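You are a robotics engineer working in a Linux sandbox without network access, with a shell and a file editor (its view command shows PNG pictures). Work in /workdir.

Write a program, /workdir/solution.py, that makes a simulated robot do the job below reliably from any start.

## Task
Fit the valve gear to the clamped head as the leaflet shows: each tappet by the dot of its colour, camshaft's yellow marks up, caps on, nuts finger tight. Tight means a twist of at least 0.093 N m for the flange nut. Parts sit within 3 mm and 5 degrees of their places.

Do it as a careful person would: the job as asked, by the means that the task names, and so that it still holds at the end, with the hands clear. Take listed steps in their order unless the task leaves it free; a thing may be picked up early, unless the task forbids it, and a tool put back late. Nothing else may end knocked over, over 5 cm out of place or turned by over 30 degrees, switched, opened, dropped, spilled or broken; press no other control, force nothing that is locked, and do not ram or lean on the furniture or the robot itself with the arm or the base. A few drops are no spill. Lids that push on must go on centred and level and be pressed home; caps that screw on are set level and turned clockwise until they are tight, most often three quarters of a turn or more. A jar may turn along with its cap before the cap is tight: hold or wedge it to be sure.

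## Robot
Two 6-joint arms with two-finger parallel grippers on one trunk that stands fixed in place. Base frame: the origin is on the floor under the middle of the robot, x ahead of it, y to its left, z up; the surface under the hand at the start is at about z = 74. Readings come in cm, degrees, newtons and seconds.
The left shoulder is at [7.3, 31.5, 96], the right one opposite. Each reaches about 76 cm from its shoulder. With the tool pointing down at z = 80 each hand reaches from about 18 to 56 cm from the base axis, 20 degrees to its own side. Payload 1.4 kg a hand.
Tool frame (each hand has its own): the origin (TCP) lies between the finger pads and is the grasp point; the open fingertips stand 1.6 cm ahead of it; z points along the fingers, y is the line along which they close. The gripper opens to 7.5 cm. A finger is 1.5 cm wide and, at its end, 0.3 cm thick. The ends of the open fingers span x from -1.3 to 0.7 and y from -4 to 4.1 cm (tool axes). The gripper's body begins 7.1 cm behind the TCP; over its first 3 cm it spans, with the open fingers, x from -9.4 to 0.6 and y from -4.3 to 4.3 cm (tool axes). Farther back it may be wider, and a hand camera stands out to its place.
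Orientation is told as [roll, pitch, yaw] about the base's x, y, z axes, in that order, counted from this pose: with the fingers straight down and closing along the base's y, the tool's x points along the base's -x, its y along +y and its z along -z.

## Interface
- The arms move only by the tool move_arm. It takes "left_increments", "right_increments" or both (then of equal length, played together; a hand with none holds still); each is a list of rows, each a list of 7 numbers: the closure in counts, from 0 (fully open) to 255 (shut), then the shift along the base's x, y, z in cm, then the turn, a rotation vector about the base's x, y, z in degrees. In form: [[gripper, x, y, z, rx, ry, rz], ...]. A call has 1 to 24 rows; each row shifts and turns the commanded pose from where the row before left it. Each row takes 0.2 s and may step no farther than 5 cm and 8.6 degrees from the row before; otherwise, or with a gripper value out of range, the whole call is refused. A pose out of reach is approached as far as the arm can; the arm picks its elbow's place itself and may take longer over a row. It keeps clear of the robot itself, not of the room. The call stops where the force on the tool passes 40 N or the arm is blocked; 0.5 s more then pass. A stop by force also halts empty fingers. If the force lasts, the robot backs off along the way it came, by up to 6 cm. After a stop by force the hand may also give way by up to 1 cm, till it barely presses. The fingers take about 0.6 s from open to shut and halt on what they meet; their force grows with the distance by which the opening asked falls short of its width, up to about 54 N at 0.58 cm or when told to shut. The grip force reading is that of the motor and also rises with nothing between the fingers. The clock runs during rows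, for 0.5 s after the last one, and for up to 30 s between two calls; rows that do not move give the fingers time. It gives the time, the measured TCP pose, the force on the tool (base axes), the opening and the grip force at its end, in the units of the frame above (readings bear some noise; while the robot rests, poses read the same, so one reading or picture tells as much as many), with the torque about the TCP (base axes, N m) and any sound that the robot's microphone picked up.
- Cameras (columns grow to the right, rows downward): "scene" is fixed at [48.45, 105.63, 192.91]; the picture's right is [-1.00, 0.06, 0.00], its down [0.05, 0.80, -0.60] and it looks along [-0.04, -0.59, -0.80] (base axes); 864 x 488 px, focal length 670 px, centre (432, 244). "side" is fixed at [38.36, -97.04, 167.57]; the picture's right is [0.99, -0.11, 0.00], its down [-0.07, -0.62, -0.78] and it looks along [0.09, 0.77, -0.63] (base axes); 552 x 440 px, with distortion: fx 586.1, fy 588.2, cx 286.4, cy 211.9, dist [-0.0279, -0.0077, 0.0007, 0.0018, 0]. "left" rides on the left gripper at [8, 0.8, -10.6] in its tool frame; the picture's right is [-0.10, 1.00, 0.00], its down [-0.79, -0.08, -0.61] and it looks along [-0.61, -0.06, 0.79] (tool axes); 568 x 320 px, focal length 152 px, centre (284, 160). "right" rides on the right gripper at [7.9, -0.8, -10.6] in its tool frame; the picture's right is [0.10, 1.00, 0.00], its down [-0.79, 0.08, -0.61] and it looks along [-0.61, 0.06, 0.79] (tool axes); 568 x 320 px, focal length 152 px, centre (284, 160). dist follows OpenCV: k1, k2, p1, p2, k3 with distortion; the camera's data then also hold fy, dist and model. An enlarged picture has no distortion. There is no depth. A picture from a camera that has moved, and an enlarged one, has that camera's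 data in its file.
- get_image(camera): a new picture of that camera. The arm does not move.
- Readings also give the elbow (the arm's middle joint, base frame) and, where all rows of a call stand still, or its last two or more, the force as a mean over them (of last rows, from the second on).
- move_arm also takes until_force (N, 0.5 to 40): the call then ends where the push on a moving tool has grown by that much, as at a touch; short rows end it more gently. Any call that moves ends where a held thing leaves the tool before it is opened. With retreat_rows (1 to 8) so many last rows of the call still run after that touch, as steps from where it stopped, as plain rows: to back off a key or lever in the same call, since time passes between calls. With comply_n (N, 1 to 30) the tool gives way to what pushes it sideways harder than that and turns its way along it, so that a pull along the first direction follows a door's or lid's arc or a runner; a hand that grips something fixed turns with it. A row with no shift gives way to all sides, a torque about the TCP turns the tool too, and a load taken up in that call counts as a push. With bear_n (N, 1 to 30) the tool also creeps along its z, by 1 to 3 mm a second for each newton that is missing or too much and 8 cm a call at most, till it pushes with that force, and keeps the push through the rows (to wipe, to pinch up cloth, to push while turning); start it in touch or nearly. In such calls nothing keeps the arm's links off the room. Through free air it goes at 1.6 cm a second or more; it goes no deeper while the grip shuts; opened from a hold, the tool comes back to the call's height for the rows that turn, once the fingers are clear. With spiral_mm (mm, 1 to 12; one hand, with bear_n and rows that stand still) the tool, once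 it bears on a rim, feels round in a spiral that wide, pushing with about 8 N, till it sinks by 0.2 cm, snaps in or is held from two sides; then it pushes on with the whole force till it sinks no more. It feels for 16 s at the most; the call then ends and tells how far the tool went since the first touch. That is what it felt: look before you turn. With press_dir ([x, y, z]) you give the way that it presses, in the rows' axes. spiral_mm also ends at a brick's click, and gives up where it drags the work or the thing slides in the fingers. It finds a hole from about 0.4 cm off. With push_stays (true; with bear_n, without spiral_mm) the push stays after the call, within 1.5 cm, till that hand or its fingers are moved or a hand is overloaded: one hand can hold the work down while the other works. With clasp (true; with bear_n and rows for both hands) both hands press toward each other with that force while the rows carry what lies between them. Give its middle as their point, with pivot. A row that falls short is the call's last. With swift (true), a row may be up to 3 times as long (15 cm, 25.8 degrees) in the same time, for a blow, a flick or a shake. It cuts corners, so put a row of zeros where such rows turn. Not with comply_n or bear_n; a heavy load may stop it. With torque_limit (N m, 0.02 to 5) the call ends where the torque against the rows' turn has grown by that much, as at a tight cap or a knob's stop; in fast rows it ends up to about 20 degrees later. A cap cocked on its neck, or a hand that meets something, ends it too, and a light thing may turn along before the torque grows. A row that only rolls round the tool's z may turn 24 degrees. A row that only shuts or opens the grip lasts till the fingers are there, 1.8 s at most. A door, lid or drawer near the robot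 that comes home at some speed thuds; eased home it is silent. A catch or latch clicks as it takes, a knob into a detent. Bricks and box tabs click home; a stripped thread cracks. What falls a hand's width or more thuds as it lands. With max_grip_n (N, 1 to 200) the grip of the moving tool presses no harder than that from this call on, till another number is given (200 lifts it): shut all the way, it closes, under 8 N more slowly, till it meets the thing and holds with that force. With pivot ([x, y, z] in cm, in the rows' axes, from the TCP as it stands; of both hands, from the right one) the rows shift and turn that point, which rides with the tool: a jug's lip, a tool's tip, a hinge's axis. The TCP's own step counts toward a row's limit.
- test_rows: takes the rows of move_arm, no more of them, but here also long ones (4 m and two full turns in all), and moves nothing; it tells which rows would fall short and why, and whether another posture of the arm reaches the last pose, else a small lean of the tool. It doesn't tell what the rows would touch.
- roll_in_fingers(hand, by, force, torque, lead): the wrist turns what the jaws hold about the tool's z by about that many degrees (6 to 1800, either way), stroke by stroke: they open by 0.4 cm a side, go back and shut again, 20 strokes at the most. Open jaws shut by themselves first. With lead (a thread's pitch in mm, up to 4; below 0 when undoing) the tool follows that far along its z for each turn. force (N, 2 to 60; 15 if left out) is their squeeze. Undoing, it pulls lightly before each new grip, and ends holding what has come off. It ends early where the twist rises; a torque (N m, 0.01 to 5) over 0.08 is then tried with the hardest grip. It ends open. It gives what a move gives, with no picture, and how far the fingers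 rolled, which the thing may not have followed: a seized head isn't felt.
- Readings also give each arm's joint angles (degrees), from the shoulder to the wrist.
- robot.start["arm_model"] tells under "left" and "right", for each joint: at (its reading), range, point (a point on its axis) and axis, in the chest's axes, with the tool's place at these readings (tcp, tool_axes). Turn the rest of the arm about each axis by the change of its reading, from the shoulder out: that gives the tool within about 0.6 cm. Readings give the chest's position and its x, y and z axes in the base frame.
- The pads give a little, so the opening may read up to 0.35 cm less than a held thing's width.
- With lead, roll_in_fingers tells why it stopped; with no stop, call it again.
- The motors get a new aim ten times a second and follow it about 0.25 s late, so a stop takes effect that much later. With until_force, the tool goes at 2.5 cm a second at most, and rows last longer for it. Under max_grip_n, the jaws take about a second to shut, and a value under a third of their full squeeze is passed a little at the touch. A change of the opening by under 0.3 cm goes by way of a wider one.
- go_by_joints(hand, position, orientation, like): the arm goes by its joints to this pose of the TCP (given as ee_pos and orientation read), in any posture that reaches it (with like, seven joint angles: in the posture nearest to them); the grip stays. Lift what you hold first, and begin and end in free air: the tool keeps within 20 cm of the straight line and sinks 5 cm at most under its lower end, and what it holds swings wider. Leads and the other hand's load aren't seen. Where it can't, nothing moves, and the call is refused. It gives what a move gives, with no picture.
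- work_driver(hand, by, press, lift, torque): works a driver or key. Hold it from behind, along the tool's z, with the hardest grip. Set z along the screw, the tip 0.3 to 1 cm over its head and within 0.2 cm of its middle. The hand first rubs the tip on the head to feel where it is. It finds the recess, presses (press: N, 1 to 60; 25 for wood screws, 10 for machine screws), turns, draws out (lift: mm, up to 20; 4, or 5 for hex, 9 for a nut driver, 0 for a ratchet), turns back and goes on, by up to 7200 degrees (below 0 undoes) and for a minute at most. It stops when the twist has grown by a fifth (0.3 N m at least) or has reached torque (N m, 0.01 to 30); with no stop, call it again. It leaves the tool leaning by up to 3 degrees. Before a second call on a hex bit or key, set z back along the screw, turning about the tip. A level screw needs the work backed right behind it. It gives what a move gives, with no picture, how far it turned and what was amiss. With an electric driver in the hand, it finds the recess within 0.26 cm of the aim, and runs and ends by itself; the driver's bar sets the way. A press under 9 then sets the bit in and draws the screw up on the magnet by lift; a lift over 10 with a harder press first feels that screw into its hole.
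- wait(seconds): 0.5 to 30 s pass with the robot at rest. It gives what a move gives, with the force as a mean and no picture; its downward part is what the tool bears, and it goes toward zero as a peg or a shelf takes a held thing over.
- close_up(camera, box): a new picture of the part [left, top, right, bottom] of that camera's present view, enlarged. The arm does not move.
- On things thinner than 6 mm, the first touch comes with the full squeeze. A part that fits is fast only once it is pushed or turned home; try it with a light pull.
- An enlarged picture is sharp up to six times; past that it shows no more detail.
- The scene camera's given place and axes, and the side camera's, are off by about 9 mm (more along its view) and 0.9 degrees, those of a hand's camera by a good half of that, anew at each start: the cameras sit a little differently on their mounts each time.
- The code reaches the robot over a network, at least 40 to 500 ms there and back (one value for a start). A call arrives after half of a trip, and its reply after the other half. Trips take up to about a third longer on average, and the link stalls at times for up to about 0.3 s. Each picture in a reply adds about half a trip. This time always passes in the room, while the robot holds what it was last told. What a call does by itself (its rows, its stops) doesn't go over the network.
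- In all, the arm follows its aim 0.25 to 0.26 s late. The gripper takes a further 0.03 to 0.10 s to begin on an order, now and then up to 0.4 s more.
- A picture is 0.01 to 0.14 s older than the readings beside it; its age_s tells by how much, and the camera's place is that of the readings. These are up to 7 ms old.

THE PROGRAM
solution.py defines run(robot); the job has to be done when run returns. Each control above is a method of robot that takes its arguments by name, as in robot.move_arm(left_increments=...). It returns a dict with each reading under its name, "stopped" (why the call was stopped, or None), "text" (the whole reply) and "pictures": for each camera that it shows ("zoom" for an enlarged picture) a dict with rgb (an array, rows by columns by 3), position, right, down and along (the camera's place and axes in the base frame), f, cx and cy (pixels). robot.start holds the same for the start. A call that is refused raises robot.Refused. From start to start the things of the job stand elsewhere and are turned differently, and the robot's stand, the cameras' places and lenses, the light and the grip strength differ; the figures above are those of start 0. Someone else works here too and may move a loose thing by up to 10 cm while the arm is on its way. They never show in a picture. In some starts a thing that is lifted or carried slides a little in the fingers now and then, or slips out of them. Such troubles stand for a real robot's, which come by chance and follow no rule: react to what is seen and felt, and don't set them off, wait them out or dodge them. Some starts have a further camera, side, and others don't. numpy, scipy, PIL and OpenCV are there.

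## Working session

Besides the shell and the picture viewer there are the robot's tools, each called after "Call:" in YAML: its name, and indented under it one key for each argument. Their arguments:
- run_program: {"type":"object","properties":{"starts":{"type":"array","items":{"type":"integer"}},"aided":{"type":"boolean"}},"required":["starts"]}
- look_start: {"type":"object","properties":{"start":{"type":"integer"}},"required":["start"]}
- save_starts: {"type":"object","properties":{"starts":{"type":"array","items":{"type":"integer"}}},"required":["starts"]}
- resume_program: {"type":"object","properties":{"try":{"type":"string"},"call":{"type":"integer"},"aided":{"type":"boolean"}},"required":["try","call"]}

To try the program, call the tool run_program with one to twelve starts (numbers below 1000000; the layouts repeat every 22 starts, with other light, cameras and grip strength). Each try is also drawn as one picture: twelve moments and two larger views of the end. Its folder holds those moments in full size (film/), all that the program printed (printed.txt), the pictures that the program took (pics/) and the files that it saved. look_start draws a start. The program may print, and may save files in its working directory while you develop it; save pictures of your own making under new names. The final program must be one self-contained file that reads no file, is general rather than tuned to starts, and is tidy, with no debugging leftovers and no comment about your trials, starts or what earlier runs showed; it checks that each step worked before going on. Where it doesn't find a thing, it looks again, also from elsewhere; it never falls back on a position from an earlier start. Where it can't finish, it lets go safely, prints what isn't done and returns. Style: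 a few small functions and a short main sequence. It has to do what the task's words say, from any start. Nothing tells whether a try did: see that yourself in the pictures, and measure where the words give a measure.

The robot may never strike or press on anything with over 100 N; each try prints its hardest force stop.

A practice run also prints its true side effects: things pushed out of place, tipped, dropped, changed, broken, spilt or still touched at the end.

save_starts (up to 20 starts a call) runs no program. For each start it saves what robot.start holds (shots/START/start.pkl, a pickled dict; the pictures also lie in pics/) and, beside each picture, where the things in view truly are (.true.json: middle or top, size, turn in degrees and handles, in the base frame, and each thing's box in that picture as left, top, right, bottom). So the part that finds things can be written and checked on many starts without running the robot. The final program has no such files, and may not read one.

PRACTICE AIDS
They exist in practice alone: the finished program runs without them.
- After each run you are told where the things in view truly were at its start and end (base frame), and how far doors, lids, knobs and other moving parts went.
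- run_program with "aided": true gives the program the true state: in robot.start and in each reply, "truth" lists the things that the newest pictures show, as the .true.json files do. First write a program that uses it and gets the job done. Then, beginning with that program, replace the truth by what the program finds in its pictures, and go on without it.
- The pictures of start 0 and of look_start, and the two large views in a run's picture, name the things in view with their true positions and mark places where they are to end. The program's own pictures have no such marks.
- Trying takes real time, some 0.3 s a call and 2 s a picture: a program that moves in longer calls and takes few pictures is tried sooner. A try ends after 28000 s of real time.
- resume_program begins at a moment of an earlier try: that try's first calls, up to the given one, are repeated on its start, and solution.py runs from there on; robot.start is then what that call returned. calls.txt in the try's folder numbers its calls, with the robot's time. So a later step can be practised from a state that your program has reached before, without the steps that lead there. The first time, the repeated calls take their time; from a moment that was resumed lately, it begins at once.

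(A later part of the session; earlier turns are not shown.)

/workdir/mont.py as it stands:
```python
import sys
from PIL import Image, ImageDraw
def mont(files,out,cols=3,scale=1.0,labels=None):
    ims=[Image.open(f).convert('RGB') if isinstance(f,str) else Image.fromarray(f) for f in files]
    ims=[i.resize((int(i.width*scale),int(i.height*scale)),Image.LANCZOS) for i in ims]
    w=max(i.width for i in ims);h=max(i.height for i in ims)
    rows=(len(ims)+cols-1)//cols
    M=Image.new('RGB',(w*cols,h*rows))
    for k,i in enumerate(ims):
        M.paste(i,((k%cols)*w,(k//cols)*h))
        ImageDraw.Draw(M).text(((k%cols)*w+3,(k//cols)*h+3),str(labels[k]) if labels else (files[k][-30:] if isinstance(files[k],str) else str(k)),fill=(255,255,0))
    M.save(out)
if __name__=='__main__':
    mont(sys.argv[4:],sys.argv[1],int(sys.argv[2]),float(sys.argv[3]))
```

```bash
cd /workdir; awk '/SEAT camshaft/{p=1} p' runs/031_start1/log.txt | cut -c1-170 | head -130
```

```text
285 493s SEAT camshaft at x = 0, y = 0
285 493s  PICK right camshaft [-17.04   0.02   3.93  -0.24   1.34   0.14] firm lean 10 [ 58.  31. 109.  29.   6. -32.]
291 507s   measure True [ 0.05  0.07 -0.04  0.2  -1.33 -0.03] 0.79
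293 510s   measure True [ 0.04  0.    0.    0.02 -1.71 -0.07] 0.85
296 515s   glide  3 [0.02 0.01 0.05]
298 518s   picked  2.37
298 518s  FIT 0 [ 40.  48.  63.  60.   8. -49.]
300 523s   bearings deck [-0.18  0.17 -0.28]
301 523s   refit  [ 0.11  0.02  0.01 -0.1  -0.13  0.12] 0.85 0.85 open 2.37
304 528s   glide  3 [ 0.04  0.07 -0.08]
305 528s   bearings deck [-0.03  0.04 -0.07]
306 528s   refit  [ 0.   -0.01 -0.    0.1   0.03  0.07] 0.84 0.84 open 2.37
312 539s   glide  6 [-0.01  0.03  0.06]
314 544s   sunk [ 0.06  0.05  0.84  0.04 -0.17  0.14] F [  0.1   0.2 -11. ]
314 544s   let go at [ 0.06  0.05 11.84  0.04 -0.17  0.14] 2.35 [-0.16, -0.08, 0.03]
320 553s   bearings deck [-0.04  0.13  0.25]
324 559s   glide  4 [ 0.04 -0.05 -0.03]
328 567s   felt -0.08
329 567s   bearings deck [0.03 0.08 0.06]
330 567s   seen [-0.02  0.04  0.03 -0.63  1.11  0.25] 0.81
330 567s   fitted 
330 567s DONE camshaft at x = 0, y = 0 real 454 cpu 24
330 567s SEAT cap at x = 0, y = 0
330 567s  PICK right cap [  7.58 -44.29  -0.     0.    -0.    96.48] firm lean 15 [-16.  50.  82.  40. -14.  66.]
334 577s   measure True [-0.45 -0.66  0.14 -0.    0.   -0.39] 0.82
336 579s   measure True [ 0.05  0.04 -0.04  0.    0.   -0.1 ] 0.81
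348 598s   glide  12 [ 0.02 -0.1   0.01]
350 602s   picked  1.75
350 602s  FIT 0 [ 41.  42.  70.  54. -10.  40.]
352 606s   bearings deck [ 0.08 -0.03  0.01]
353 606s   refit  [ 0.    0.    0.03  0.02 -0.33 -0.37] 0.78 0.78 open 1.75
356 612s   glide  3 [-0.08 -0.06  0.05]
357 612s   bearings deck [-0.12  0.04  0.  ]
358 612s   refit  [-0.01  0.    0.02  0.05 -0.17  0.03] 0.72 0.70 open 1.75
360 616s   glide  2 [-0.02 -0.06  0.  ]
362 622s   sunk [-0.02  0.07  0.22 -0.12  0.15 -0.06] F [-1.3 -1.1 -1. ]
362 622s   let go at [  0.02  -0.07  11.22  -0.24  -0.2  179.94] 1.75 [-0.04, 0.02, -0.04]
368 630s   bearings deck [ 0.03 -0.    0.01]
376 643s   glide  8 [-0.06  0.08 -0.05]
380 650s   felt -0.07
381 650s   bearings deck [-0.07  0.1   0.  ]
382 650s   seen [ -0.01  -0.05   0.04   0.17   0.03 179.94] 0.70
382 650s   fitted 
382 650s DONE cap at x = 0, y = 0 real 510 cpu 25
382 650s SEAT cap at x = 0, y = -19.5
382 650s  PICK right cap [  1.4  -35.9   -0.    -0.    -0.    74.09] firm lean 10 [ -7.  38. 105.  33.   9. -81.]
385 657s   measure True [ 0.07 -0.66  0.11  0.   -0.   -0.45] 0.89
387 659s   measure True [-0.   -0.02  0.01  0.   -0.   -0.04] 0.84
391 666s   glide  4 [ 0.1  -0.01 -0.04]
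393 669s   picked  1.74
393 669s  FIT 0 [16. 26. 95. 46. -3. 15.]
394 672s !! stopped in row 10 (right hand): the held thing left the tool; the commanded pose is now the measured one ['stopped in row 10 (right hand): the held thing left
394 672s   fitted RAISED
394 672s ## cap at x = 0, y = -19.5: the arm was stopped on its way
397 678s survey [('sil', 13.3, 20.5), ('bla', 12.3, 30.6), ('sil', -16.8, 26.4), ('sil', -11.8, 34.2), ('bla', -6.1, 29.6), ('sil', 3.6, 35.8), ('bla', 1.7, 24.9), ('nut'
397 678s  PICK right cap [   0.94  -29.86    0.     -0.     -0.   -147.81] firm lean 5 [  1.  36. 108.  28.   2. -32.]
400 684s   measure True [-0.35  0.09  0.08  0.    0.    0.22] 0.89
402 686s   measure True [ 0.02  0.02  0.03 -0.    0.   -0.03] 0.84
406 693s   glide  4 [-0.01  0.04 -0.03]
408 696s   picked  1.74
408 696s  FIT 0 [16. 26. 96. 50. -2. 16.]
410 700s   bearings deck [-0.08 -0.02 -0.09]
411 700s   refit  [-0.04  0.    0.05  0.03 -0.07  0.52] 0.75 0.76 open 1.74
414 705s   glide  3 [-0.05 -0.04  0.03]
415 705s   bearings deck [-0.07  0.04  0.03]
416 705s   refit  [-0.01  0.    0.03 -0.39 -0.16 -0.06] 0.81 0.81 open 1.74
421 714s   glide  5 [-0.04  0.02  0.06]
423 719s   sunk [-0.05  0.01  0.67  0.01  0.27 -0.09] F [ 0.  -0.6  0.3]
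423 719s   let go at [  0.05 -19.51  11.67  -0.42   0.01 179.91] 1.72 [0.0, 0.04, 0.02]
429 728s   bearings deck [-0.03  0.12  0.02]
433 734s   glide  4 [0.15 0.02 0.04]
437 742s   felt -0.0
438 742s   bearings deck [ 0.04 -0.15 -0.04]
439 742s   seen [ -0.01  -0.04   0.03  -0.39  -0.82 179.91] 0.73
439 742s   fitted 
439 742s DONE cap at x = 0, y = -19.5 real 571 cpu 28
439 742s SEAT cap at x = 0, y = 19.5
439 742s  PICK right cap [ 17.48 -29.67   0.     0.     0.   124.81] firm lean 15 [  3.  67.  48.  54. -13.  57.]
442 751s   measure True [-0.21 -0.12  0.06  0.    0.   -0.15] 0.82
444 753s   measure True [ 0.06 -0.06 -0.05  0.    0.    0.  ] 0.80
447 758s   glide  3 [-0.02  0.04  0.06]
449 762s   picked  1.72
449 762s  PUT [-17.  18.   0.  -0.  -0. -90.]
463 788s   glide  12 [ 0.   -0.08  0.02]
465 792s   let go at [-17.    17.84  -0.22  -0.4   -0.07 -90.19] 1.72 [-0.01, 0.04, -0.02]
468 797s   put 
468 797s  PICK left cap [-16.97  17.86   0.    -0.    -0.   -90.  ] firm lean 10 [-27.  17. 142.  21.  -8.  64.]
473 811s   measure True [-0.15 -0.12  0.03  0.   -0.    0.28] 0.83
475 813s   measure True [-0.11  0.04 -0.02  0.    0.    0.25] 0.76
478 818s   glide  3 [-0.05  0.07  0.04]
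480 821s   picked  1.72
480 821s  FIT 0 [-16.  27.  95.  52.   3. -15.]
482 826s   bearings deck [ 0.07 -0.1  -0.04]
483 826s   refit  [-0.11  0.01 -0.02  0.06  0.05  0.18] 0.76 0.76 open 1.72
487 833s   glide  4 [ 0.01 -0.02 -0.01]
488 833s   bearings deck [ 0.08  0.15 -0.01]
489 833s   refit  [-0.01  0.    0.    0.09 -0.04  0.03] 0.79 0.79 open 1.72
493 840s   glide  4 [ 0.08 -0.04  0.07]
495 846s   sunk [ 0.04 -0.04  0.55 -0.06 -0.08 -0.2 ] F [0.7 0.5 0. ]
495 846s   let go at [ 0.04 19.46 11.55 -0.06 -0.08 -0.2 ] 1.72 [-0.01, 0.07, 0.04]
501 854s   bearings deck [-0.04 -0.13 -0.06]
505 861s   glide  4 [-0.1   0.01 -0.04]
509 869s   felt 0.05
510 869s   bearings deck [ 0.05  0.08 -0.01]
511 869s   seen [-0.02  0.01  0.06 -0.48  0.11 -0.2 ] 0.74
511 869s   fitted 
511 869s DONE cap at x = 0, y = 19.5 real 667 cpu 34
511 869s SEAT nut at x = 2.7, y = 0
511 869s  PICK right nut [  -1.9   -45.91   -0.     -0.     -0.   -160.89] firm lean 20 [-27.  33. 115.  15.  14. -45.]
515 879s   measure True [-0.53 -0.07  0.01  0.    0.    1.64] 0.88
517 882s   measure True [0.03 0.02 0.04 0.   0.   0.69] 0.90
523 891s   glide  6 [-0.05  0.05 -0.  ]
525 895s   picked  1.2
525 895s  FIT 120 [ 36.  49.  53.  66.  18. -63.]
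527 900s   bearings deck [ 0.03 -0.12  0.05]
528 900s   refit  [ 0.06  0.   -0.01 -0.06 -0.44  0.07] 0.91 0.91 open 1.2
535 912s   glide  7 [0.03 0.09 0.06]
536 912s   bearings deck [-0.09  0.16 -0.03]
537 912s   refit  [ 0.02  0.   -0.03 -0.48 -0.14 -0.07] 0.93 0.92 open 1.2
550 932s   glide  13 [-0.06  0.01 -0.16]
553 938s   sunk [ 0.03 -0.04  0.6  -0.14 -0.04 -0.11] F [-2.3 -1.4  2.7]
570 981s   bearings deck [-0.08  0.21  0.02]
571 981s   seen [ -0.01   0.02   0.65   0.38   0.18 -80.66] 0.90
590 1028s   bearings deck [-0.01  0.12  0.  ]
591 1028s   seen [  0.     0.02   0.54   0.52   0.38 -79.45] 0.92
610 1074s   bearings deck [-0.03  0.1   0.03]
611 1074s   seen [  0.     0.     0.42   0.15   0.2  -80.98] 0.93
627 1116s   bearings deck [-0.07  0.13 -0.02]
628 1116s   seen [ -0.     0.01   0.29   0.28   0.2  -80.55] 0.93
644 1158s   bearings deck [-0.02  0.09  0.03]
```

```bash
cd /workdir; for s in 1 3 4 16; do echo "== $s"; awk '/SEAT nut/{p=1} p' runs/031_start$s/log.txt | grep -v -e bearings -e glide -e refit -e measure| tr -d '[]' | awk '/SEAT/{printf "\n%s %s%s:",$1,$8,$11;next} /seen/{printf " %s(%s)",$6,$10;next} /sunk/{printf " sunk %s",$6;next} /let go/{printf " LET z%s o%s T%s",$8,$12,$15;next} /FIT/{printf " arc%s",$4;next} /picked/{printf " p%s%s",$4,$5;next} /##|!!/{printf " <%s>",substr($0,0,110)}'; echo; done
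```

```text
== 1

511 2.7,0: p1.2 arc120 sunk 0.6 0.65(0.90) 0.54(0.92) 0.42(0.93) 0.29(0.93) 0.16(0.92) 0.07(0.93) LET z13.05 o1.36 T0.43 0.02(0.87)
687 -2.7,0: p1.22 arc180 sunk 0.64 0.63(0.86) 0.51(0.88) 0.38(0.89) 0.26(0.90) 0.13(0.90) 0.04(0.89) LET z13.06 o1.34 T0.47 0.02(0.90)
839 2.7,-19.5: p1.22 arc180 sunk 0.71 0.73(0.66) 0.59(0.67) 0.47(0.67) 0.34(0.68) 0.24(0.69) 0.07(0.67) LET z13.09 o1.36 T0.4 0.(0.94)
988 -2.7,-19.5: p1.22 arc180 sunk 0.68 0.67(0.62) 0.54(0.63) 0.4(0.62) 0.29(0.62) 0.17(0.65) 0.06(0.63) LET z13.05 o1.34 T0.43 0.09(0.93)
1145 2.7,19.5: p1.2 arc120 sunk 0.78 0.64(0.64) 0.51(0.70) 0.39(0.62) 0.26(0.69) 0.14(0.68) 0.01(0.67) LET z13. o1.36 T0.35 -0.(0.65)
1314 -2.7,19.5: p1.2 arc60 sunk 0.64 0.65(0.67) 0.52(0.69) 0.39(0.69) 0.28(0.72) 0.15(0.71) 0.03(0.72) LET z12.97 o1.34 T0.36 0.(0.61)
== 3

428 2.7,0: p1.22 arc180 sunk 0.7 0.56(0.60) 0.43(0.62) 0.29(0.57) 0.19(0.59) 0.07(0.63) -0.02(0.62) LET z12.88 o1.34 T0.31 -0.03(0.84)
587 -2.7,0: pRAISED2.66 <598 1001s ## nut at x = -2.7, y = 0: the fingers didn't close on it properly> p1.22 arc180 sunk 0.7 0.63(0.81) 0.5(0.83) 0.35(0.80) 0.26(0.81) 0.1(0.83) 0.02(0.80) LET z13.04 o1.34 T0.5 0.01(0.83)
750 2.7,-19.5: p1.22 arc180 sunk 0.59 0.56(0.66) 0.44(0.66) 0.31(0.63) 0.19(0.66) 0.06(0.63) -0.03(0.63) LET z13.06 o1.34 T0.46 -0.02(0.84)
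913 -2.7,-19.5: p1.31 arc180 sunk 0.69 0.63(0.56) 0.49(0.56) 0.37(0.56) 0.23(0.56) 0.12(0.58) -0.01(0.56) LET z13. o1.38 T0.37 -0.01(0.80)
1071 2.7,19.5: p1.22 arc120 sunk 0.69 0.61(0.64) 0.48(0.68) 0.36(0.65) 0.24(0.67) 0.11(0.65) -0.01(0.63) LET z13.12 o1.34 T0.48 -0.01(0.70)
1240 -2.7,19.5: p1.18 arc120 sunk 0.73 0.64(0.59) 0.53(0.65) 0.39(0.59) 0.27(0.63) 0.14(0.64) 0.01(0.69) LET z12.96 o1.34 T0.41 0.02(0.68)
== 4

544 2.7,0: p1.18 arc120 sunk 0.73 0.72(0.93) 0.61(0.92) 0.49(0.90) 0.36(0.91) 0.25(0.91) 0.11(0.90) LET z13.04 o1.37 T0.35 0.07(0.89)
714 -2.7,0: p1.18 arc120 sunk 0.67 0.66(0.90) 0.54(0.89) 0.42(0.88) 0.28(0.91) 0.15(0.88) 0.05(0.89) LET z12.96 o1.33 T0.48 0.02(0.81)
889 2.7,-19.5: p1.18 arc120 sunk 0.56 0.63(0.91) 0.5(0.62) 0.38(0.65) 0.26(0.63) 0.13(0.64) 0.02(0.65) LET z12.88 o1.37 T0.46 0.05(0.85)
1064 -2.7,-19.5: p1.22 arc180 sunk 0.67 0.58(0.62) 0.5(0.64) 0.36(0.65) 0.24(0.67) 0.14(0.65) -0.(0.63) LET z12.97 o1.37 T0.46 -0.02(0.87)
1242 2.7,19.5: p1.22 LET z-0.03 o1.22 T0.03 p1.18 arc120 sunk 0.73 0.63(0.67) 0.51(0.65) 0.38(0.68) 0.25(0.68) 0.13(0.65) 0.(0.67) LET z13. o1.33 T0.45 0.08(0.88)
1434 -2.7,19.5: pRAISED2.74 <1457 2956s ## nut at x = -2.7, y = 19.5: the fingers didn't close on it properly> pRAISED2.7 x(=) p1.22 LET z0.09 o1.22 T0.0 p1.22 arc180 sunk 0.7 0.63(0.87) 0.51(0.89) 0.37(0.87) 0.25(0.87) 0.14(0.86) 0.02(0.84) LET z13.07 o1.33 T0.47 0.01(0.82)
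== 16

431 2.7,0: p1.18 arc120 sunk 0.68 0.64(0.87) 0.5(0.86) 0.39(0.89) 0.27(0.89) 0.14(0.89) 0.01(0.84) LET z13.02 o1.34 T0.46 -0.01(0.84)
594 -2.7,0: p1.2 arc120 sunk 0.72 0.66(0.93) 0.53(0.91) 0.4(0.90) 0.28(0.90) 0.15(0.88) 0.02(0.90) LET z13.2 o1.36 T0.35 0.04(0.84)
750 2.7,-19.5: p1.2 arc120 sunk 0.64 0.64(0.92) 0.52(0.90) 0.4(0.91) 0.25(0.70) 0.13(0.70) 0.01(0.69) LET z13.02 o1.34 T0.48 0.03(0.87)
914 -2.7,-19.5: pRAISED2.75 x(=) p1.22 arc180 sunk 0.74 0.67(0.57) 0.54(0.58) 0.42(0.58) 0.3(0.61) 0.17(0.56) 0.05(0.54) LET z13.13 o1.34 T0.46 -0.03(0.57)
1077 2.7,19.5: p1.22 LET z0.08 o1.22 T0.0 pRAISED2.69 <1111 2348s ## nut at x = 2.7, y = 19.5: the fingers didn't close on it properly> p1.2 arc180 sunk 0.57 0.57(0.90) 0.43(0.90) 0.3(0.90) 0.19(0.91) 0.06(0.88) -0.02(0.85) LET z13.06 o1.36 T0.4 -0.03(0.84)
1269 -2.7,19.5: p1.22 LET z0.18 o1.2 T-0.03 p1.22 arc180 sunk 0.75 0.6(0.88) 0.47(0.89) 0.34(0.88) 0.24(0.88) 0.11(0.88) -0.03(0.85) LET z13.04 o1.34 T0.47 -0.02(0.84)
```

```bash
cd /workdir; awk '/SEAT camshaft/{p=1} p' runs/031_start6/log.txt | cut -c1-170 | head -60; grep -h '!!' runs/031_start*/log.txt | grep -v "went since" | cut -c1-150
```

```text
247 463s SEAT camshaft at x = 0, y = 0
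247 463s  PICK left camshaft [-16.98   0.19   3.72  -0.02  -0.3   -0.02] firm lean 35 [-38.  31. 114.   8. -28.  46.]
250 469s   measure True [-0.17 -0.4   0.21  0.15  1.11 -0.22] 0.83
252 471s   measure True [ 0.03 -0.01 -0.06 -0.34  0.9  -0.15] 0.81
255 476s   glide  3 [-0.03  0.11  0.04]
257 480s   picked  2.34
257 480s  FIT 0 [-26.  59.  45.  56. -32.  58.]
257 480s   fitted RAISED
257 480s ## camshaft at x = 0, y = 0: there was no free way
258 482s  PUT [-17.     0.     3.95   0.    15.     0.  ]
263 492s   glide  4 [-0.01 -0.14  0.01]
265 496s   let go at [-17.     0.13   3.77   0.5   15.1   -0.08] 2.34 [-0.04, -0.14, -0.05]
267 499s !! None ["left hand out of reach, approached as far as the arm can: row 1 (row 1: the arm can't take that pose from this posture; short by 0.0 cm and 3.0 degrees
268 501s   put 
268 501s  PICK left camshaft [-17.05   0.08   3.95   0.    15.     0.  ] firm lean 38 [-34.  40.  98.  28. -38.  47.]
271 504s   measure True [-0.08 -0.11 -0.02 -0.35  0.96 -0.32] 0.76
273 506s   measure True [ 0.01  0.13 -0.03  0.12 -3.55  0.07] 0.79
276 511s   glide  3 [-0.   -0.04  0.04]
278 515s   picked  2.34
278 515s  FIT 0 [-26.  59.  44.  55. -33.  58.]
278 515s   fitted RAISED
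278 515s ## camshaft at x = 0, y = 0: there was no free way
279 517s  PUT [-17.     0.     3.95   0.   -15.     0.  ]
285 528s   glide  5 [-0.01  0.02 -0.01]
287 530s !!REFUSED move_arm row 1 steps farther than a row can; nothing moved
287 530s   let go at [-16.76  -0.12   4.12  -0.11 -15.26   0.05] 2.34 [0.0, 0.03, -0.03]
289 534s !! None ["left hand out of reach, approached as far as the arm can: row 1 (row 1: the arm can't take that pose from this posture; short by 0.0 cm and 4.0 degrees
290 536s   put 
290 536s  PICK left camshaft [-17.02  -0.01   3.95   0.   -15.     0.  ] firm lean 38 [-43.  26. 126. -10. -18.  46.]
293 539s   measure True [-0.13 -0.31 -0.13 -0.21  2.08 -0.15] 0.83
295 542s   measure True [ 0.12  0.08 -0.06  0.16  0.15  0.14] 0.81
303 554s   glide  8 [-0.03  0.06 -0.09]
305 558s   picked  2.34
305 558s  PUT [-17.     0.     3.95   0.     0.     0.  ]
310 567s   glide  4 [-0.06  0.02  0.07]
312 571s   let go at [-17.18  -0.05   3.71   0.23   0.14  -0.18] 2.34 [-0.15, 0.01, -0.05]
314 574s !! None ["left hand out of reach, approached as far as the arm can: row 1 (row 1: the arm can't take that pose from this posture; short by 0.0 cm and 4.0 degrees
315 577s   put 
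315 577s  PICK left camshaft [-17.17  -0.09   3.95   0.     0.     0.  ] firm lean 35 [-39.  31. 114.   8. -28.  45.]
318 580s   measure True [ 0.01 -0.09 -0.11 -0.47  0.27 -0.23] 0.82
320 582s   measure True [ 0.03  0.14 -0.02  0.17  1.09 -0.14] 0.82
326 591s   glide  6 [-0.04  0.06 -0.01]
328 595s   picked  2.34
328 595s  FIT 0 [-26.  59.  45.  55. -33.  58.]
329 599s   bearings NONE [0. 0. 0.]
330 599s   refit  [-0.07  0.   -0.03 -0.34 13.   -0.3 ] 0.71 0.77 open 2.34
331 601s   glide RAISED 1 [ 0.4  -0.03  2.86]
331 601s   fitted RAISED
331 601s ## camshaft at x = 0, y = 0: something was in the hand's way
332 603s  PUT [-17.     0.     3.95   0.   -15.     0.  ]
339 618s   glide  6 [-0.08  0.22 -0.05]
340 621s !! stopped in row 9 (left hand): the arm was blocked; the commanded pose is now the measured one ['stopped in row 9 (left hand): the arm was blocked; the command
341 621s !!REFUSED move_arm row 1 steps farther than a row can; nothing moved
341 621s   let go at [-16.96   0.32   3.98   1.71 -15.28   0.71] 2.31 [0.97, 0.07, 0.05]
342 621s !!REFUSED move_arm row 1 steps farther than a row can; nothing moved
344 624s   put 
344 624s  PICK left camshaft [-16.96   0.32   3.95   0.   -15.     0.  ] firm lean 38 [-42.  26. 127. -10. -18.  46.]
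347 628s   measure True [ -0.4    0.11  -0.17  -0.44 -22.5   -0.18] 0.77
349 630s   measure True [ 0.13  0.4  -0.08  0.76  1.5   0.03] 0.85
355 643s   glide  6 [-1.95  0.74 -1.82]
394 672s !! stopped in row 10 (right hand): the held thing left the tool; the commanded pose is now the measured one ['stopped in row 10 (right hand):
264 473s !! stopped in row 8 (left hand): the held thing left the tool; the commanded pose is now the measured one ['stopped in row 8 (left hand): the
286 516s !! stopped in row 8 (right hand): the arm was blocked; the commanded pose is now the measured one ['stopped in row 8 (right hand): the arm wa
292 526s !!REFUSED move_arm row 1 steps farther than a row can; nothing moved
305 548s !! stopped in row 8 (right hand): the arm was blocked; the commanded pose is now the measured one ['stopped in row 8 (right hand): the arm wa
515 897s !! stopped in row 8 (right hand): the held thing left the tool; the commanded pose is now the measured one ['stopped in row 8 (right hand): t
500 934s !! stopped in row 8 (left hand): the held thing left the tool; the commanded pose is now the measured one ['stopped in row 8 (left hand): the
591 1090s !! stopped in row 6 (left hand): the force on the tool passed its limit at 40 N (the readings are from after the stop); the commanded pose i
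267 499s !! None ["left hand out of reach, approached as far as the arm can: row 1 (row 1: the arm can't take that pose from this posture; short by 0.
287 530s !!REFUSED move_arm row 1 steps farther than a row can; nothing moved
289 534s !! None ["left hand out of reach, approached as far as the arm can: row 1 (row 1: the arm can't take that pose from this posture; short by 0.
314 574s !! None ["left hand out of reach, approached as far as the arm can: row 1 (row 1: the arm can't take that pose from this posture; short by 0.
340 621s !! stopped in row 9 (left hand): the arm was blocked; the commanded pose is now the measured one ['stopped in row 9 (left hand): the arm was 
341 621s !!REFUSED move_arm row 1 steps farther than a row can; nothing moved
342 621s !!REFUSED move_arm row 1 steps farther than a row can; nothing moved
```

```bash
cd /workdir; awk '/SEAT camshaft/{p=1} p' runs/031_start19/log.txt | cut -c1-150 | grep -v -e "bearings deck" | awk '$1<400 || ($1>490 && $1<560)'; ls runs/031_start19/keep | awk '$1>"0250" && $1<"0560"' | tr '\n' ' '
```

```text
252 453s SEAT camshaft at x = 0, y = 0
252 453s  PICK left camshaft [-17.06   0.06   3.89  -0.23   2.01   0.12] firm lean 10 [-22.  20. 128.  33.  -9.  69.]
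256 460s   measure True [ 0.09 -0.09  0.08  0.68 -0.74 -0.16] 0.81
258 462s   measure True [ 0.03  0.02 -0.01 -0.29 -0.95 -0.01] 0.85
261 468s   glide  3 [-0.    0.04  0.05]
263 471s   picked  2.35
263 471s  FIT 0 [-14.  42.  73.  64.  -8.  76.]
264 473s !! stopped in row 8 (left hand): the held thing left the tool; the commanded pose is now the measured one ['stopped in row 8 (left hand): the
264 473s   fitted RAISED
264 473s ## camshaft at x = 0, y = 0: the arm was stopped on its way
267 480s survey [('sil', 7.5, 25.8), ('bla', 17.6, 34.6), ('sil', 13.9, 21.4), ('nut', -5.7, -49.2), ('nut', -20.0, -32.0), ('nut', -1.6, -41.4), ('nu
267 480s  PICK right camshaft [ -17.12   -0.01    3.72   -0.08 -101.56    0.02] loose lean 43 [ 69.  49.  91.  -4.  -8. -30.]
271 492s   measure True [ 0.21  0.03 -0.08 -0.25 -1.29  0.61] 0.70
273 495s   measure True [-0.07  0.01 -0.21 -0.25 -1.36 -0.14] 0.70
284 512s   glide  11 [0.01 0.02 0.05]
286 516s !! stopped in row 8 (right hand): the arm was blocked; the commanded pose is now the measured one ['stopped in row 8 (right hand): the arm wa
286 516s   picked  2.35
286 516s  PUT [-17.     0.     3.95   0.   -60.     0.  ]
290 524s   glide  3 [-0.35 -0.92 -0.43]
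292 526s !!REFUSED move_arm row 1 steps farther than a row can; nothing moved
292 526s   let go at [-17.22  -0.66   4.57  -1.57 -59.51   0.53] 2.33 [-0.23, -0.07, 0.1]
295 532s   put 
295 532s  PICK right camshaft [-17.42  -0.79   3.95   0.   -60.     0.  ] loose lean 38 [ 71.  51.  83.   9. -18. -28.]
298 537s   measure True [ 0.24 -0.15 -0.16 -0.79 -1.31  0.5 ] 0.71
300 539s   measure True [ 0.08 -0.11 -0.22 -0.32 -1.44 -0.33] 0.72
303 544s   glide  3 [-0.01 -0.08  0.08]
305 548s !! stopped in row 8 (right hand): the arm was blocked; the commanded pose is now the measured one ['stopped in row 8 (right hand): the arm wa
305 548s   picked  2.35
305 548s  PUT [-23. -25.   2.   0.   0.   0.]
309 558s   glide  3 [-0.   -0.39 -0.07]
311 562s   let go at [-22.83 -25.07   2.1   -0.    -0.79   0.33] 2.33 [-0.05, 0.09, 0.21]
314 568s   put 
314 568s  PICK left camshaft [-22.84 -25.1    2.     0.     0.     0.  ] firm lean 10 [-60.  42.  96.  36.  -4.  31.]
319 580s   measure True [ 0.08  0.49 -0.01  0.51  0.2   0.64] 0.81
321 583s   measure True [ 0.17  0.03 -0.03 -0.28 -0.35  0.2 ] 0.83
325 589s   glide  4 [ 0.08 -0.08  0.06]
327 593s   picked  2.38
327 593s  FIT 0 [-14.  43.  73.  65.  -9.  77.]
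330 598s   refit  [ 0.01 -0.01 -0.03  0.25 -0.45  0.04] 0.84 0.85 open 2.38
334 606s   glide  4 [-0.01 -0.1  -0.04]
336 606s   refit  [-0.    0.    0.02 -0.09 -0.06 -0.06] 0.80 0.80 open 2.38
344 618s   glide  8 [ 0.07 -0.01  0.07]
346 623s   sunk [ 0.15 -0.02  0.98  0.03 -0.34  0.04] F [ -0.1   0.9 -11.5]
346 623s   let go at [ 0.15 -0.02 11.98  0.03 -0.34  0.04] 2.38 [0.02, 0.07, 0.05]
356 639s   glide  4 [-0.08  0.06  0.01]
360 647s   felt 0.04
362 647s   seen [-0.   -0.11  0.08  0.29 -1.09  0.05] 0.77
362 647s   fitted 
362 647s DONE camshaft at x = 0, y = 0 real 505 cpu 32
362 647s SEAT cap at x = 0, y = 0
362 647s  PICK left cap [  4.88 -38.2   -0.     0.    -0.   129.62] firm lean 45 [-44.  79.  34.  24.  -4.   6.]
365 654s   measure True [-0.3   0.08  0.06  0.    0.   -0.61] 0.75
367 656s   measure True [-0.03 -0.15 -0.01  0.    0.    0.05] 0.73
380 677s   glide  13 [-0.14  0.07 -0.13]
382 680s   picked  1.76
382 680s  FIT 0 [-17.  14. 123.   2.  13. -11.]
385 685s   refit  [-0.1   0.01 -0.02  0.11 -0.22  0.19] 0.82 0.81 open 1.76
389 692s   glide  4 [-0.   -0.06  0.01]
391 692s   refit  [-0.01  0.    0.01  0.03 -0.02 -0.08] 0.87 0.87 open 1.76
395 699s   glide  4 [ 0.01 -0.04 -0.03]
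397 704s   sunk [-0.21 -0.02  2.73  0.1   1.66 -0.12] F [-10.8   1.5  16.1]
497 864s   glide  7 [ 0.01 -0.05  0.04]
501 872s   felt -0.02
503 872s   seen [  -0.05    0.02    0.1    -1.23   -0.33 -179.84] 0.64
503 872s   fitted 
503 872s DONE cap at x = 0, y = -19.5 real 702 cpu 36
503 872s SEAT cap at x = 0, y = 19.5
503 872s  PICK right cap [ 15.1  -32.85  -0.    -0.     0.    64.97] firm lean 35 [ 10.  69.  48.  39.  27. -47.]
506 881s   measure True [ 0.18 -0.37  0.07 -0.   -0.   -0.37] 0.78
508 883s   measure True [-0.07 -0.03  0.04  0.   -0.   -0.12] 0.74
512 890s   glide  4 [-0.06 -0.01 -0.05]
514 894s   picked  1.72
514 894s  PUT [-17. -18.   0.   0.   0.  90.]
515 897s !! stopped in row 8 (right hand): the held thing left the tool; the commanded pose is now the measured one ['stopped in row 8 (right hand): t
515 897s   put RAISED
515 897s ## cap at x = 0, y = 19.5: the arm was stopped on its way
542 926s survey [('bla', 0.6, 28.2), ('sil', 7.5, 25.8), ('bla', 17.6, 34.6), ('sil', 13.9, 21.4), ('sil', -0.9, 35.3), ('bla', -10.8, 23.6), ('sil', 
542 926s  PICK right cap [   7.45  -33.96    0.     -0.     -0.   -153.82] firm lean 5 [18. 69. 46. 58. -0. -6.]
545 935s   measure RAISED [ 0.  0.  0.  0. -0.  0.] 0.41
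545 935s   picked RAISED 3.19
545 935s ## cap at x = 0, y = 19.5: it wasn't where it had been seen
0252_seen.jpg 0256_measure.jpg 0258_measure.jpg 0271_measure.jpg 0273_measure.jpg 0298_measure.jpg 0300_measure.jpg 0319_measure.jpg 0321_measure.jpg 0330_refit.jpg 0336_refit.jpg 0362_seen.jpg 0365_measure.jpg 0367_measure.jpg 0385_refit.jpg 0391_refit.jpg 0400_refit.jpg 0414_refit.jpg 0422_refit.jpg 0451_seen.jpg 0455_measure.jpg 0457_measure.jpg 0466_refit.jpg 0475_refit.jpg 0503_seen.jpg 0506_measure.jpg 0508_measure.jpg 0545_measure.jpg 0545_measure.pkl 
```

View /workdir/runs/031_start19/film.png

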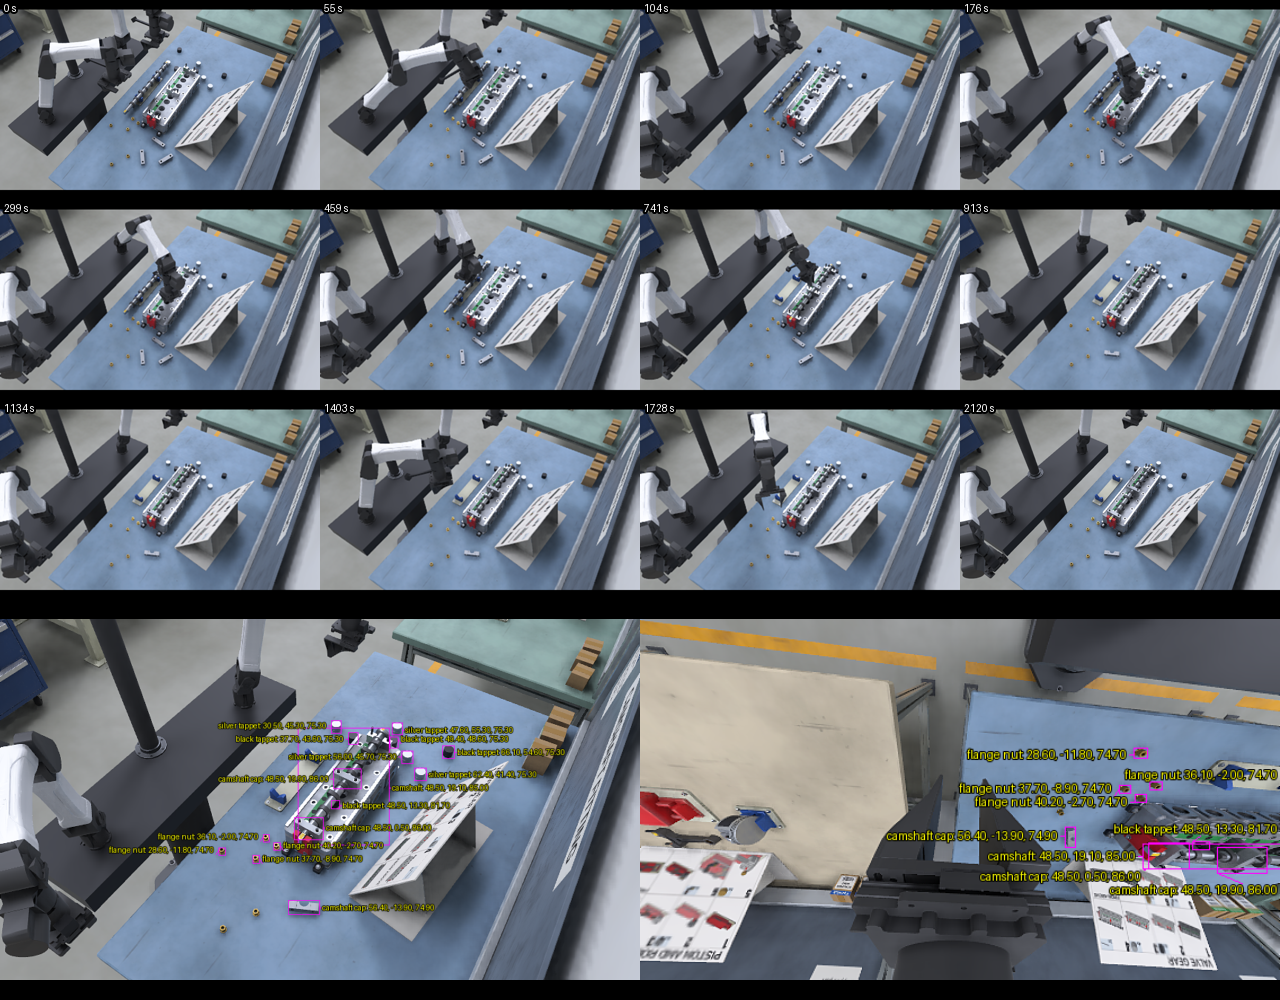

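```bash
cd /workdir; python3 mont.py tmp/m.png 3 0.8 runs/031_start6/keep/0320*.jpg runs/031_start6/keep/0330*.jpg runs/031_start19/keep/0330*.jpg runs/031_start19/keep/0545*.jpg runs/031_start4/keep/145[0-6]*.jpg runs/031_start4/keep/146[01]*.jpg runs/031_start16/keep/091[4-7]*meas*.jpg; awk '$1>=544 && $1<=612' runs/031_start4/log.txt | cut -c1-150 | grep -v "bearings deck"; awk '$1>=587 && $1<=604' runs/031_start3/log.txt | cut -c1-150;  awk '$1>=1434 && $1<=1475' runs/031_start4/log.txt | cut -c1-150; awk '$1>=1095 && $1<=1120' runs/031_start16/log.txt | cut -c1-150
```

```text
544 1011s   seen [  -0.      0.02    0.09    0.25    0.38 -179.83] 0.75
544 1011s   fitted 
544 1011s DONE cap at x = 0, y = 19.5 real 784 cpu 34
544 1011s SEAT nut at x = 2.7, y = 0
544 1011s  PICK left nut [-13.85 -33.53   0.     0.    -0.   110.27] firm lean 50 [-58.  76.  45.  11. -10.   5.]
548 1020s   measure True [-0.13  0.07 -0.04  0.    0.   -4.8 ] 0.88
550 1023s   measure True [ 0.13 -0.28  0.02  0.    0.   -0.49] 0.91
558 1036s   glide  8 [-0.07 -0.08 -0.01]
560 1040s   picked  1.18
560 1040s  FIT 120 [-36.  53.  55.  47.  43. -58.]
563 1046s   refit  [-0.04 -0.01 -0.02 -0.08  0.18 -0.03] 0.91 0.89 open 1.18
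576 1068s   glide  13 [-0.07  0.11  0.01]
578 1068s   bearings landmark 0.62 [-0.1   0.02 -0.02]
579 1068s   refit  [-0.   -0.    0.02  0.06  0.56  0.  ] 0.88 0.89 open 1.18
590 1088s   glide  11 [-0.11 -0.   -0.25]
591 1090s !! stopped in row 6 (left hand): the force on the tool passed its limit at 40 N (the readings are from after the stop); the commanded pose i
593 1094s   sunk [ 0.08 -0.03  0.73 -0.14 -0.08 -0.27] F [-1.9  1.   2.3]
611 1138s   seen [   0.01    0.      0.72   -0.27   -0.67 -151.12] 0.93
587 984s   seen [  0.     0.02  -0.03  -0.26   0.18 -54.16] 0.84
587 984s   fitted 
587 984s DONE nut at x = 2.7, y = 0 real 866 cpu 38
587 984s SEAT nut at x = -2.7, y = 0
587 984s  PICK right nut [-10.76 -34.74  -0.    -0.     0.   123.62] firm lean 5 [-48.  47.  90.  39.  -2.  11.]
590 991s   measure True [-0.29  0.04 -0.    0.    0.   -1.87] 0.62
592 993s   measure True [ 0.01 -0.03  0.    0.    0.   -1.21] 0.63
596 999s   glide  4 [ 0.03  0.   -0.06]
598 1001s   picked RAISED 2.66
598 1001s ## nut at x = -2.7, y = 0: the fingers didn't close on it properly
599 1003s  PICK right nut [ -5.05 -37.15  -0.    -0.    -0.   127.04] firm lean 10 [-45.  53.  76.  41.  -2.  11.]
602 1006s   measure True [-0.28 -0.18 -0.01  0.    0.   -6.84] 0.76
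604 1008s   measure True [-0.09  0.18  0.03  0.    0.   -7.72] 0.86
1434 2914s   seen [   0.01    0.03    0.08    0.49    0.02 -108.36] 0.88
1434 2914s   fitted 
1434 2914s DONE nut at x = 2.7, y = 19.5 real 2274 cpu 53
1434 2914s SEAT nut at x = -2.7, y = 19.5
1434 2914s  PICK right nut [ -3.04 -24.5    0.     0.     0.    97.89] firm lean 10 [ 4. 52. 83. 44. 10. 85.]
1438 2927s   measure True [ 0.14 -0.28 -0.06  0.    0.   -0.04] 0.87
1440 2929s   measure True [-0.14 -0.02 -0.02 -0.    0.    0.15] 0.92
1455 2954s   glide  15 [-0.01  0.07  0.46]
1457 2956s   picked RAISED 2.74
1457 2956s ## nut at x = -2.7, y = 19.5: the fingers didn't close on it properly
1458 2958s  PICK right nut [ -2.74 -24.46  -0.08  -0.     0.    98.01] firm lean 15 [ 3. 54. 81. 44. 15. 83.]
1461 2963s   measure RAISED [-0.  0.  0.  0.  0.  0.] 0.05
1461 2963s   picked RAISED 2.7
1461 2963s ## nut at x = -2.7, y = 19.5: it wasn't where it had been seen
1464 2970s survey [('sil', -3.1, 43.6), ('sil', -20.4, 31.5), ('bla', -7.9, 33.2), ('sil', -1.3, 36.4), ('bla', 4.1, 37.7), ('bla', -1.3, 30.0), ('sil
1464 2970s  PICK right nut [  0.93 -25.54  -0.     0.     0.   101.93] firm lean 20 [-0. 66. 57. 58. 19. 76.]
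1467 2977s   measure True [ 0.24 -0.11  0.01 -0.    0.   -0.5 ] 0.93
1469 2980s   measure False [ 0.  0.  0. -0.  0.  0.] 
1095 2316s   let go at [ -17.03  -17.99    0.08    0.09   -0.14 -179.9 ] 1.22 [0.04, 0.03, 0.0]
1098 2322s   put 
1098 2322s  PICK left nut [-17.05 -18.01   0.     0.     0.   180.  ] firm lean 10 [-56.  54.  75.  42.  -0.   5.]
1103 2335s   measure True [-0.18 -0.3  -0.07  0.    0.   -1.02] 0.90
1105 2338s   measure True [-0.09 -0.06  0.    0.    0.   -0.28] 0.91
1109 2346s   glide  4 [ 0.03  0.03 -0.09]
1111 2348s   picked RAISED 2.69
1111 2348s ## nut at x = 2.7, y = 19.5: the fingers didn't close on it properly
1112 2351s  PICK left nut [-16.78 -17.64  -0.07  -0.     0.   178.69] firm lean 5 [-56.  59.  65.  51.   0.   7.]
1115 2354s   measure True [ 0.11  0.08 -0.03  0.    0.   -4.77] 0.87
1117 2356s   measure True [ 0.02 -0.01  0.01  0.    0.   -0.81] 0.90Traceback (most recent call last):
  File "/workdir/mont.py", line 14, in <module>
    mont(sys.argv[4:],sys.argv[1],int(sys.argv[2]),float(sys.argv[3]))
    ~~~~^^^^^^^^^^^^^^^^^^^^^^^^^^^^^^^^^^^^^^^^^^^^^^^^^^^^^^^^^^^^^^
  File "/workdir/mont.py", line 4, in mont
    ims=[Image.open(f).convert('RGB') if isinstance(f,str) else Image.fromarray(f) for f in files]
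         ~~~~~~~~~~^^^
    fp = builtins.open(filename, "rb")
FileNotFoundError: [Errno 2] No such file or directory: 'runs/031_start4/keep/145[0-6]*.jpg'
```

View /workdir/tmp/m.png

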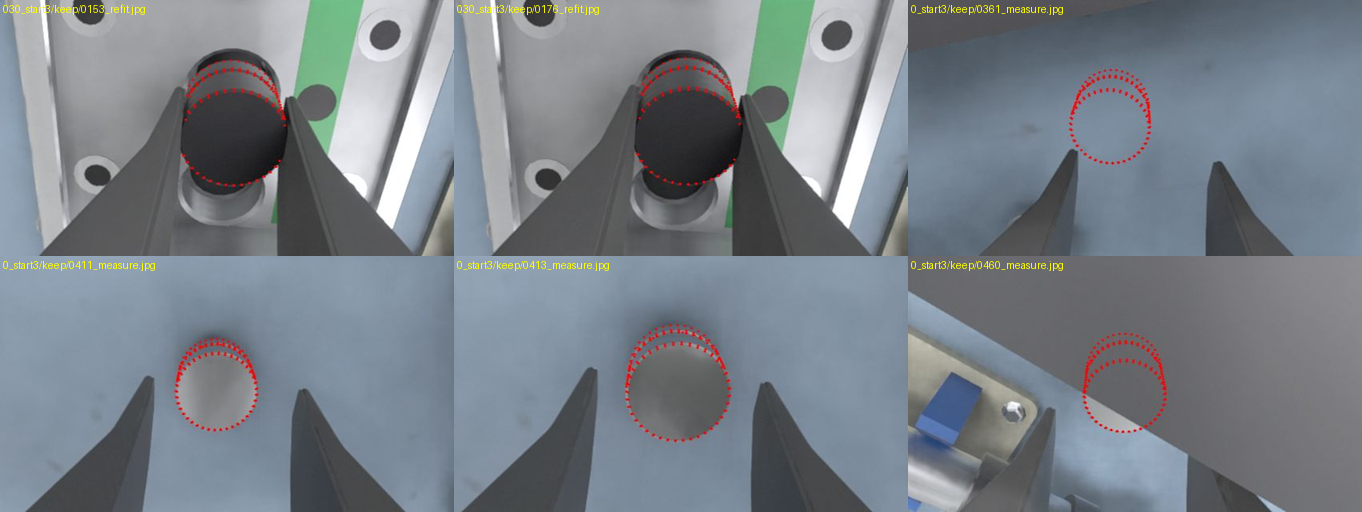

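```bash
cd /workdir; python3 mont.py tmp/m.png 3 0.8 runs/031_start6/keep/0320*.jpg runs/031_start6/keep/0330*.jpg runs/031_start19/keep/0330*.jpg runs/031_start19/keep/0545*.jpg runs/031_start4/keep/1440*.jpg runs/031_start3/keep/0592*.jpg runs/031_start3/keep/0604*.jpg runs/031_start16/keep/1105*.jpg runs/031_start4/keep/0579*.jpg
```

```text
(no output)
```

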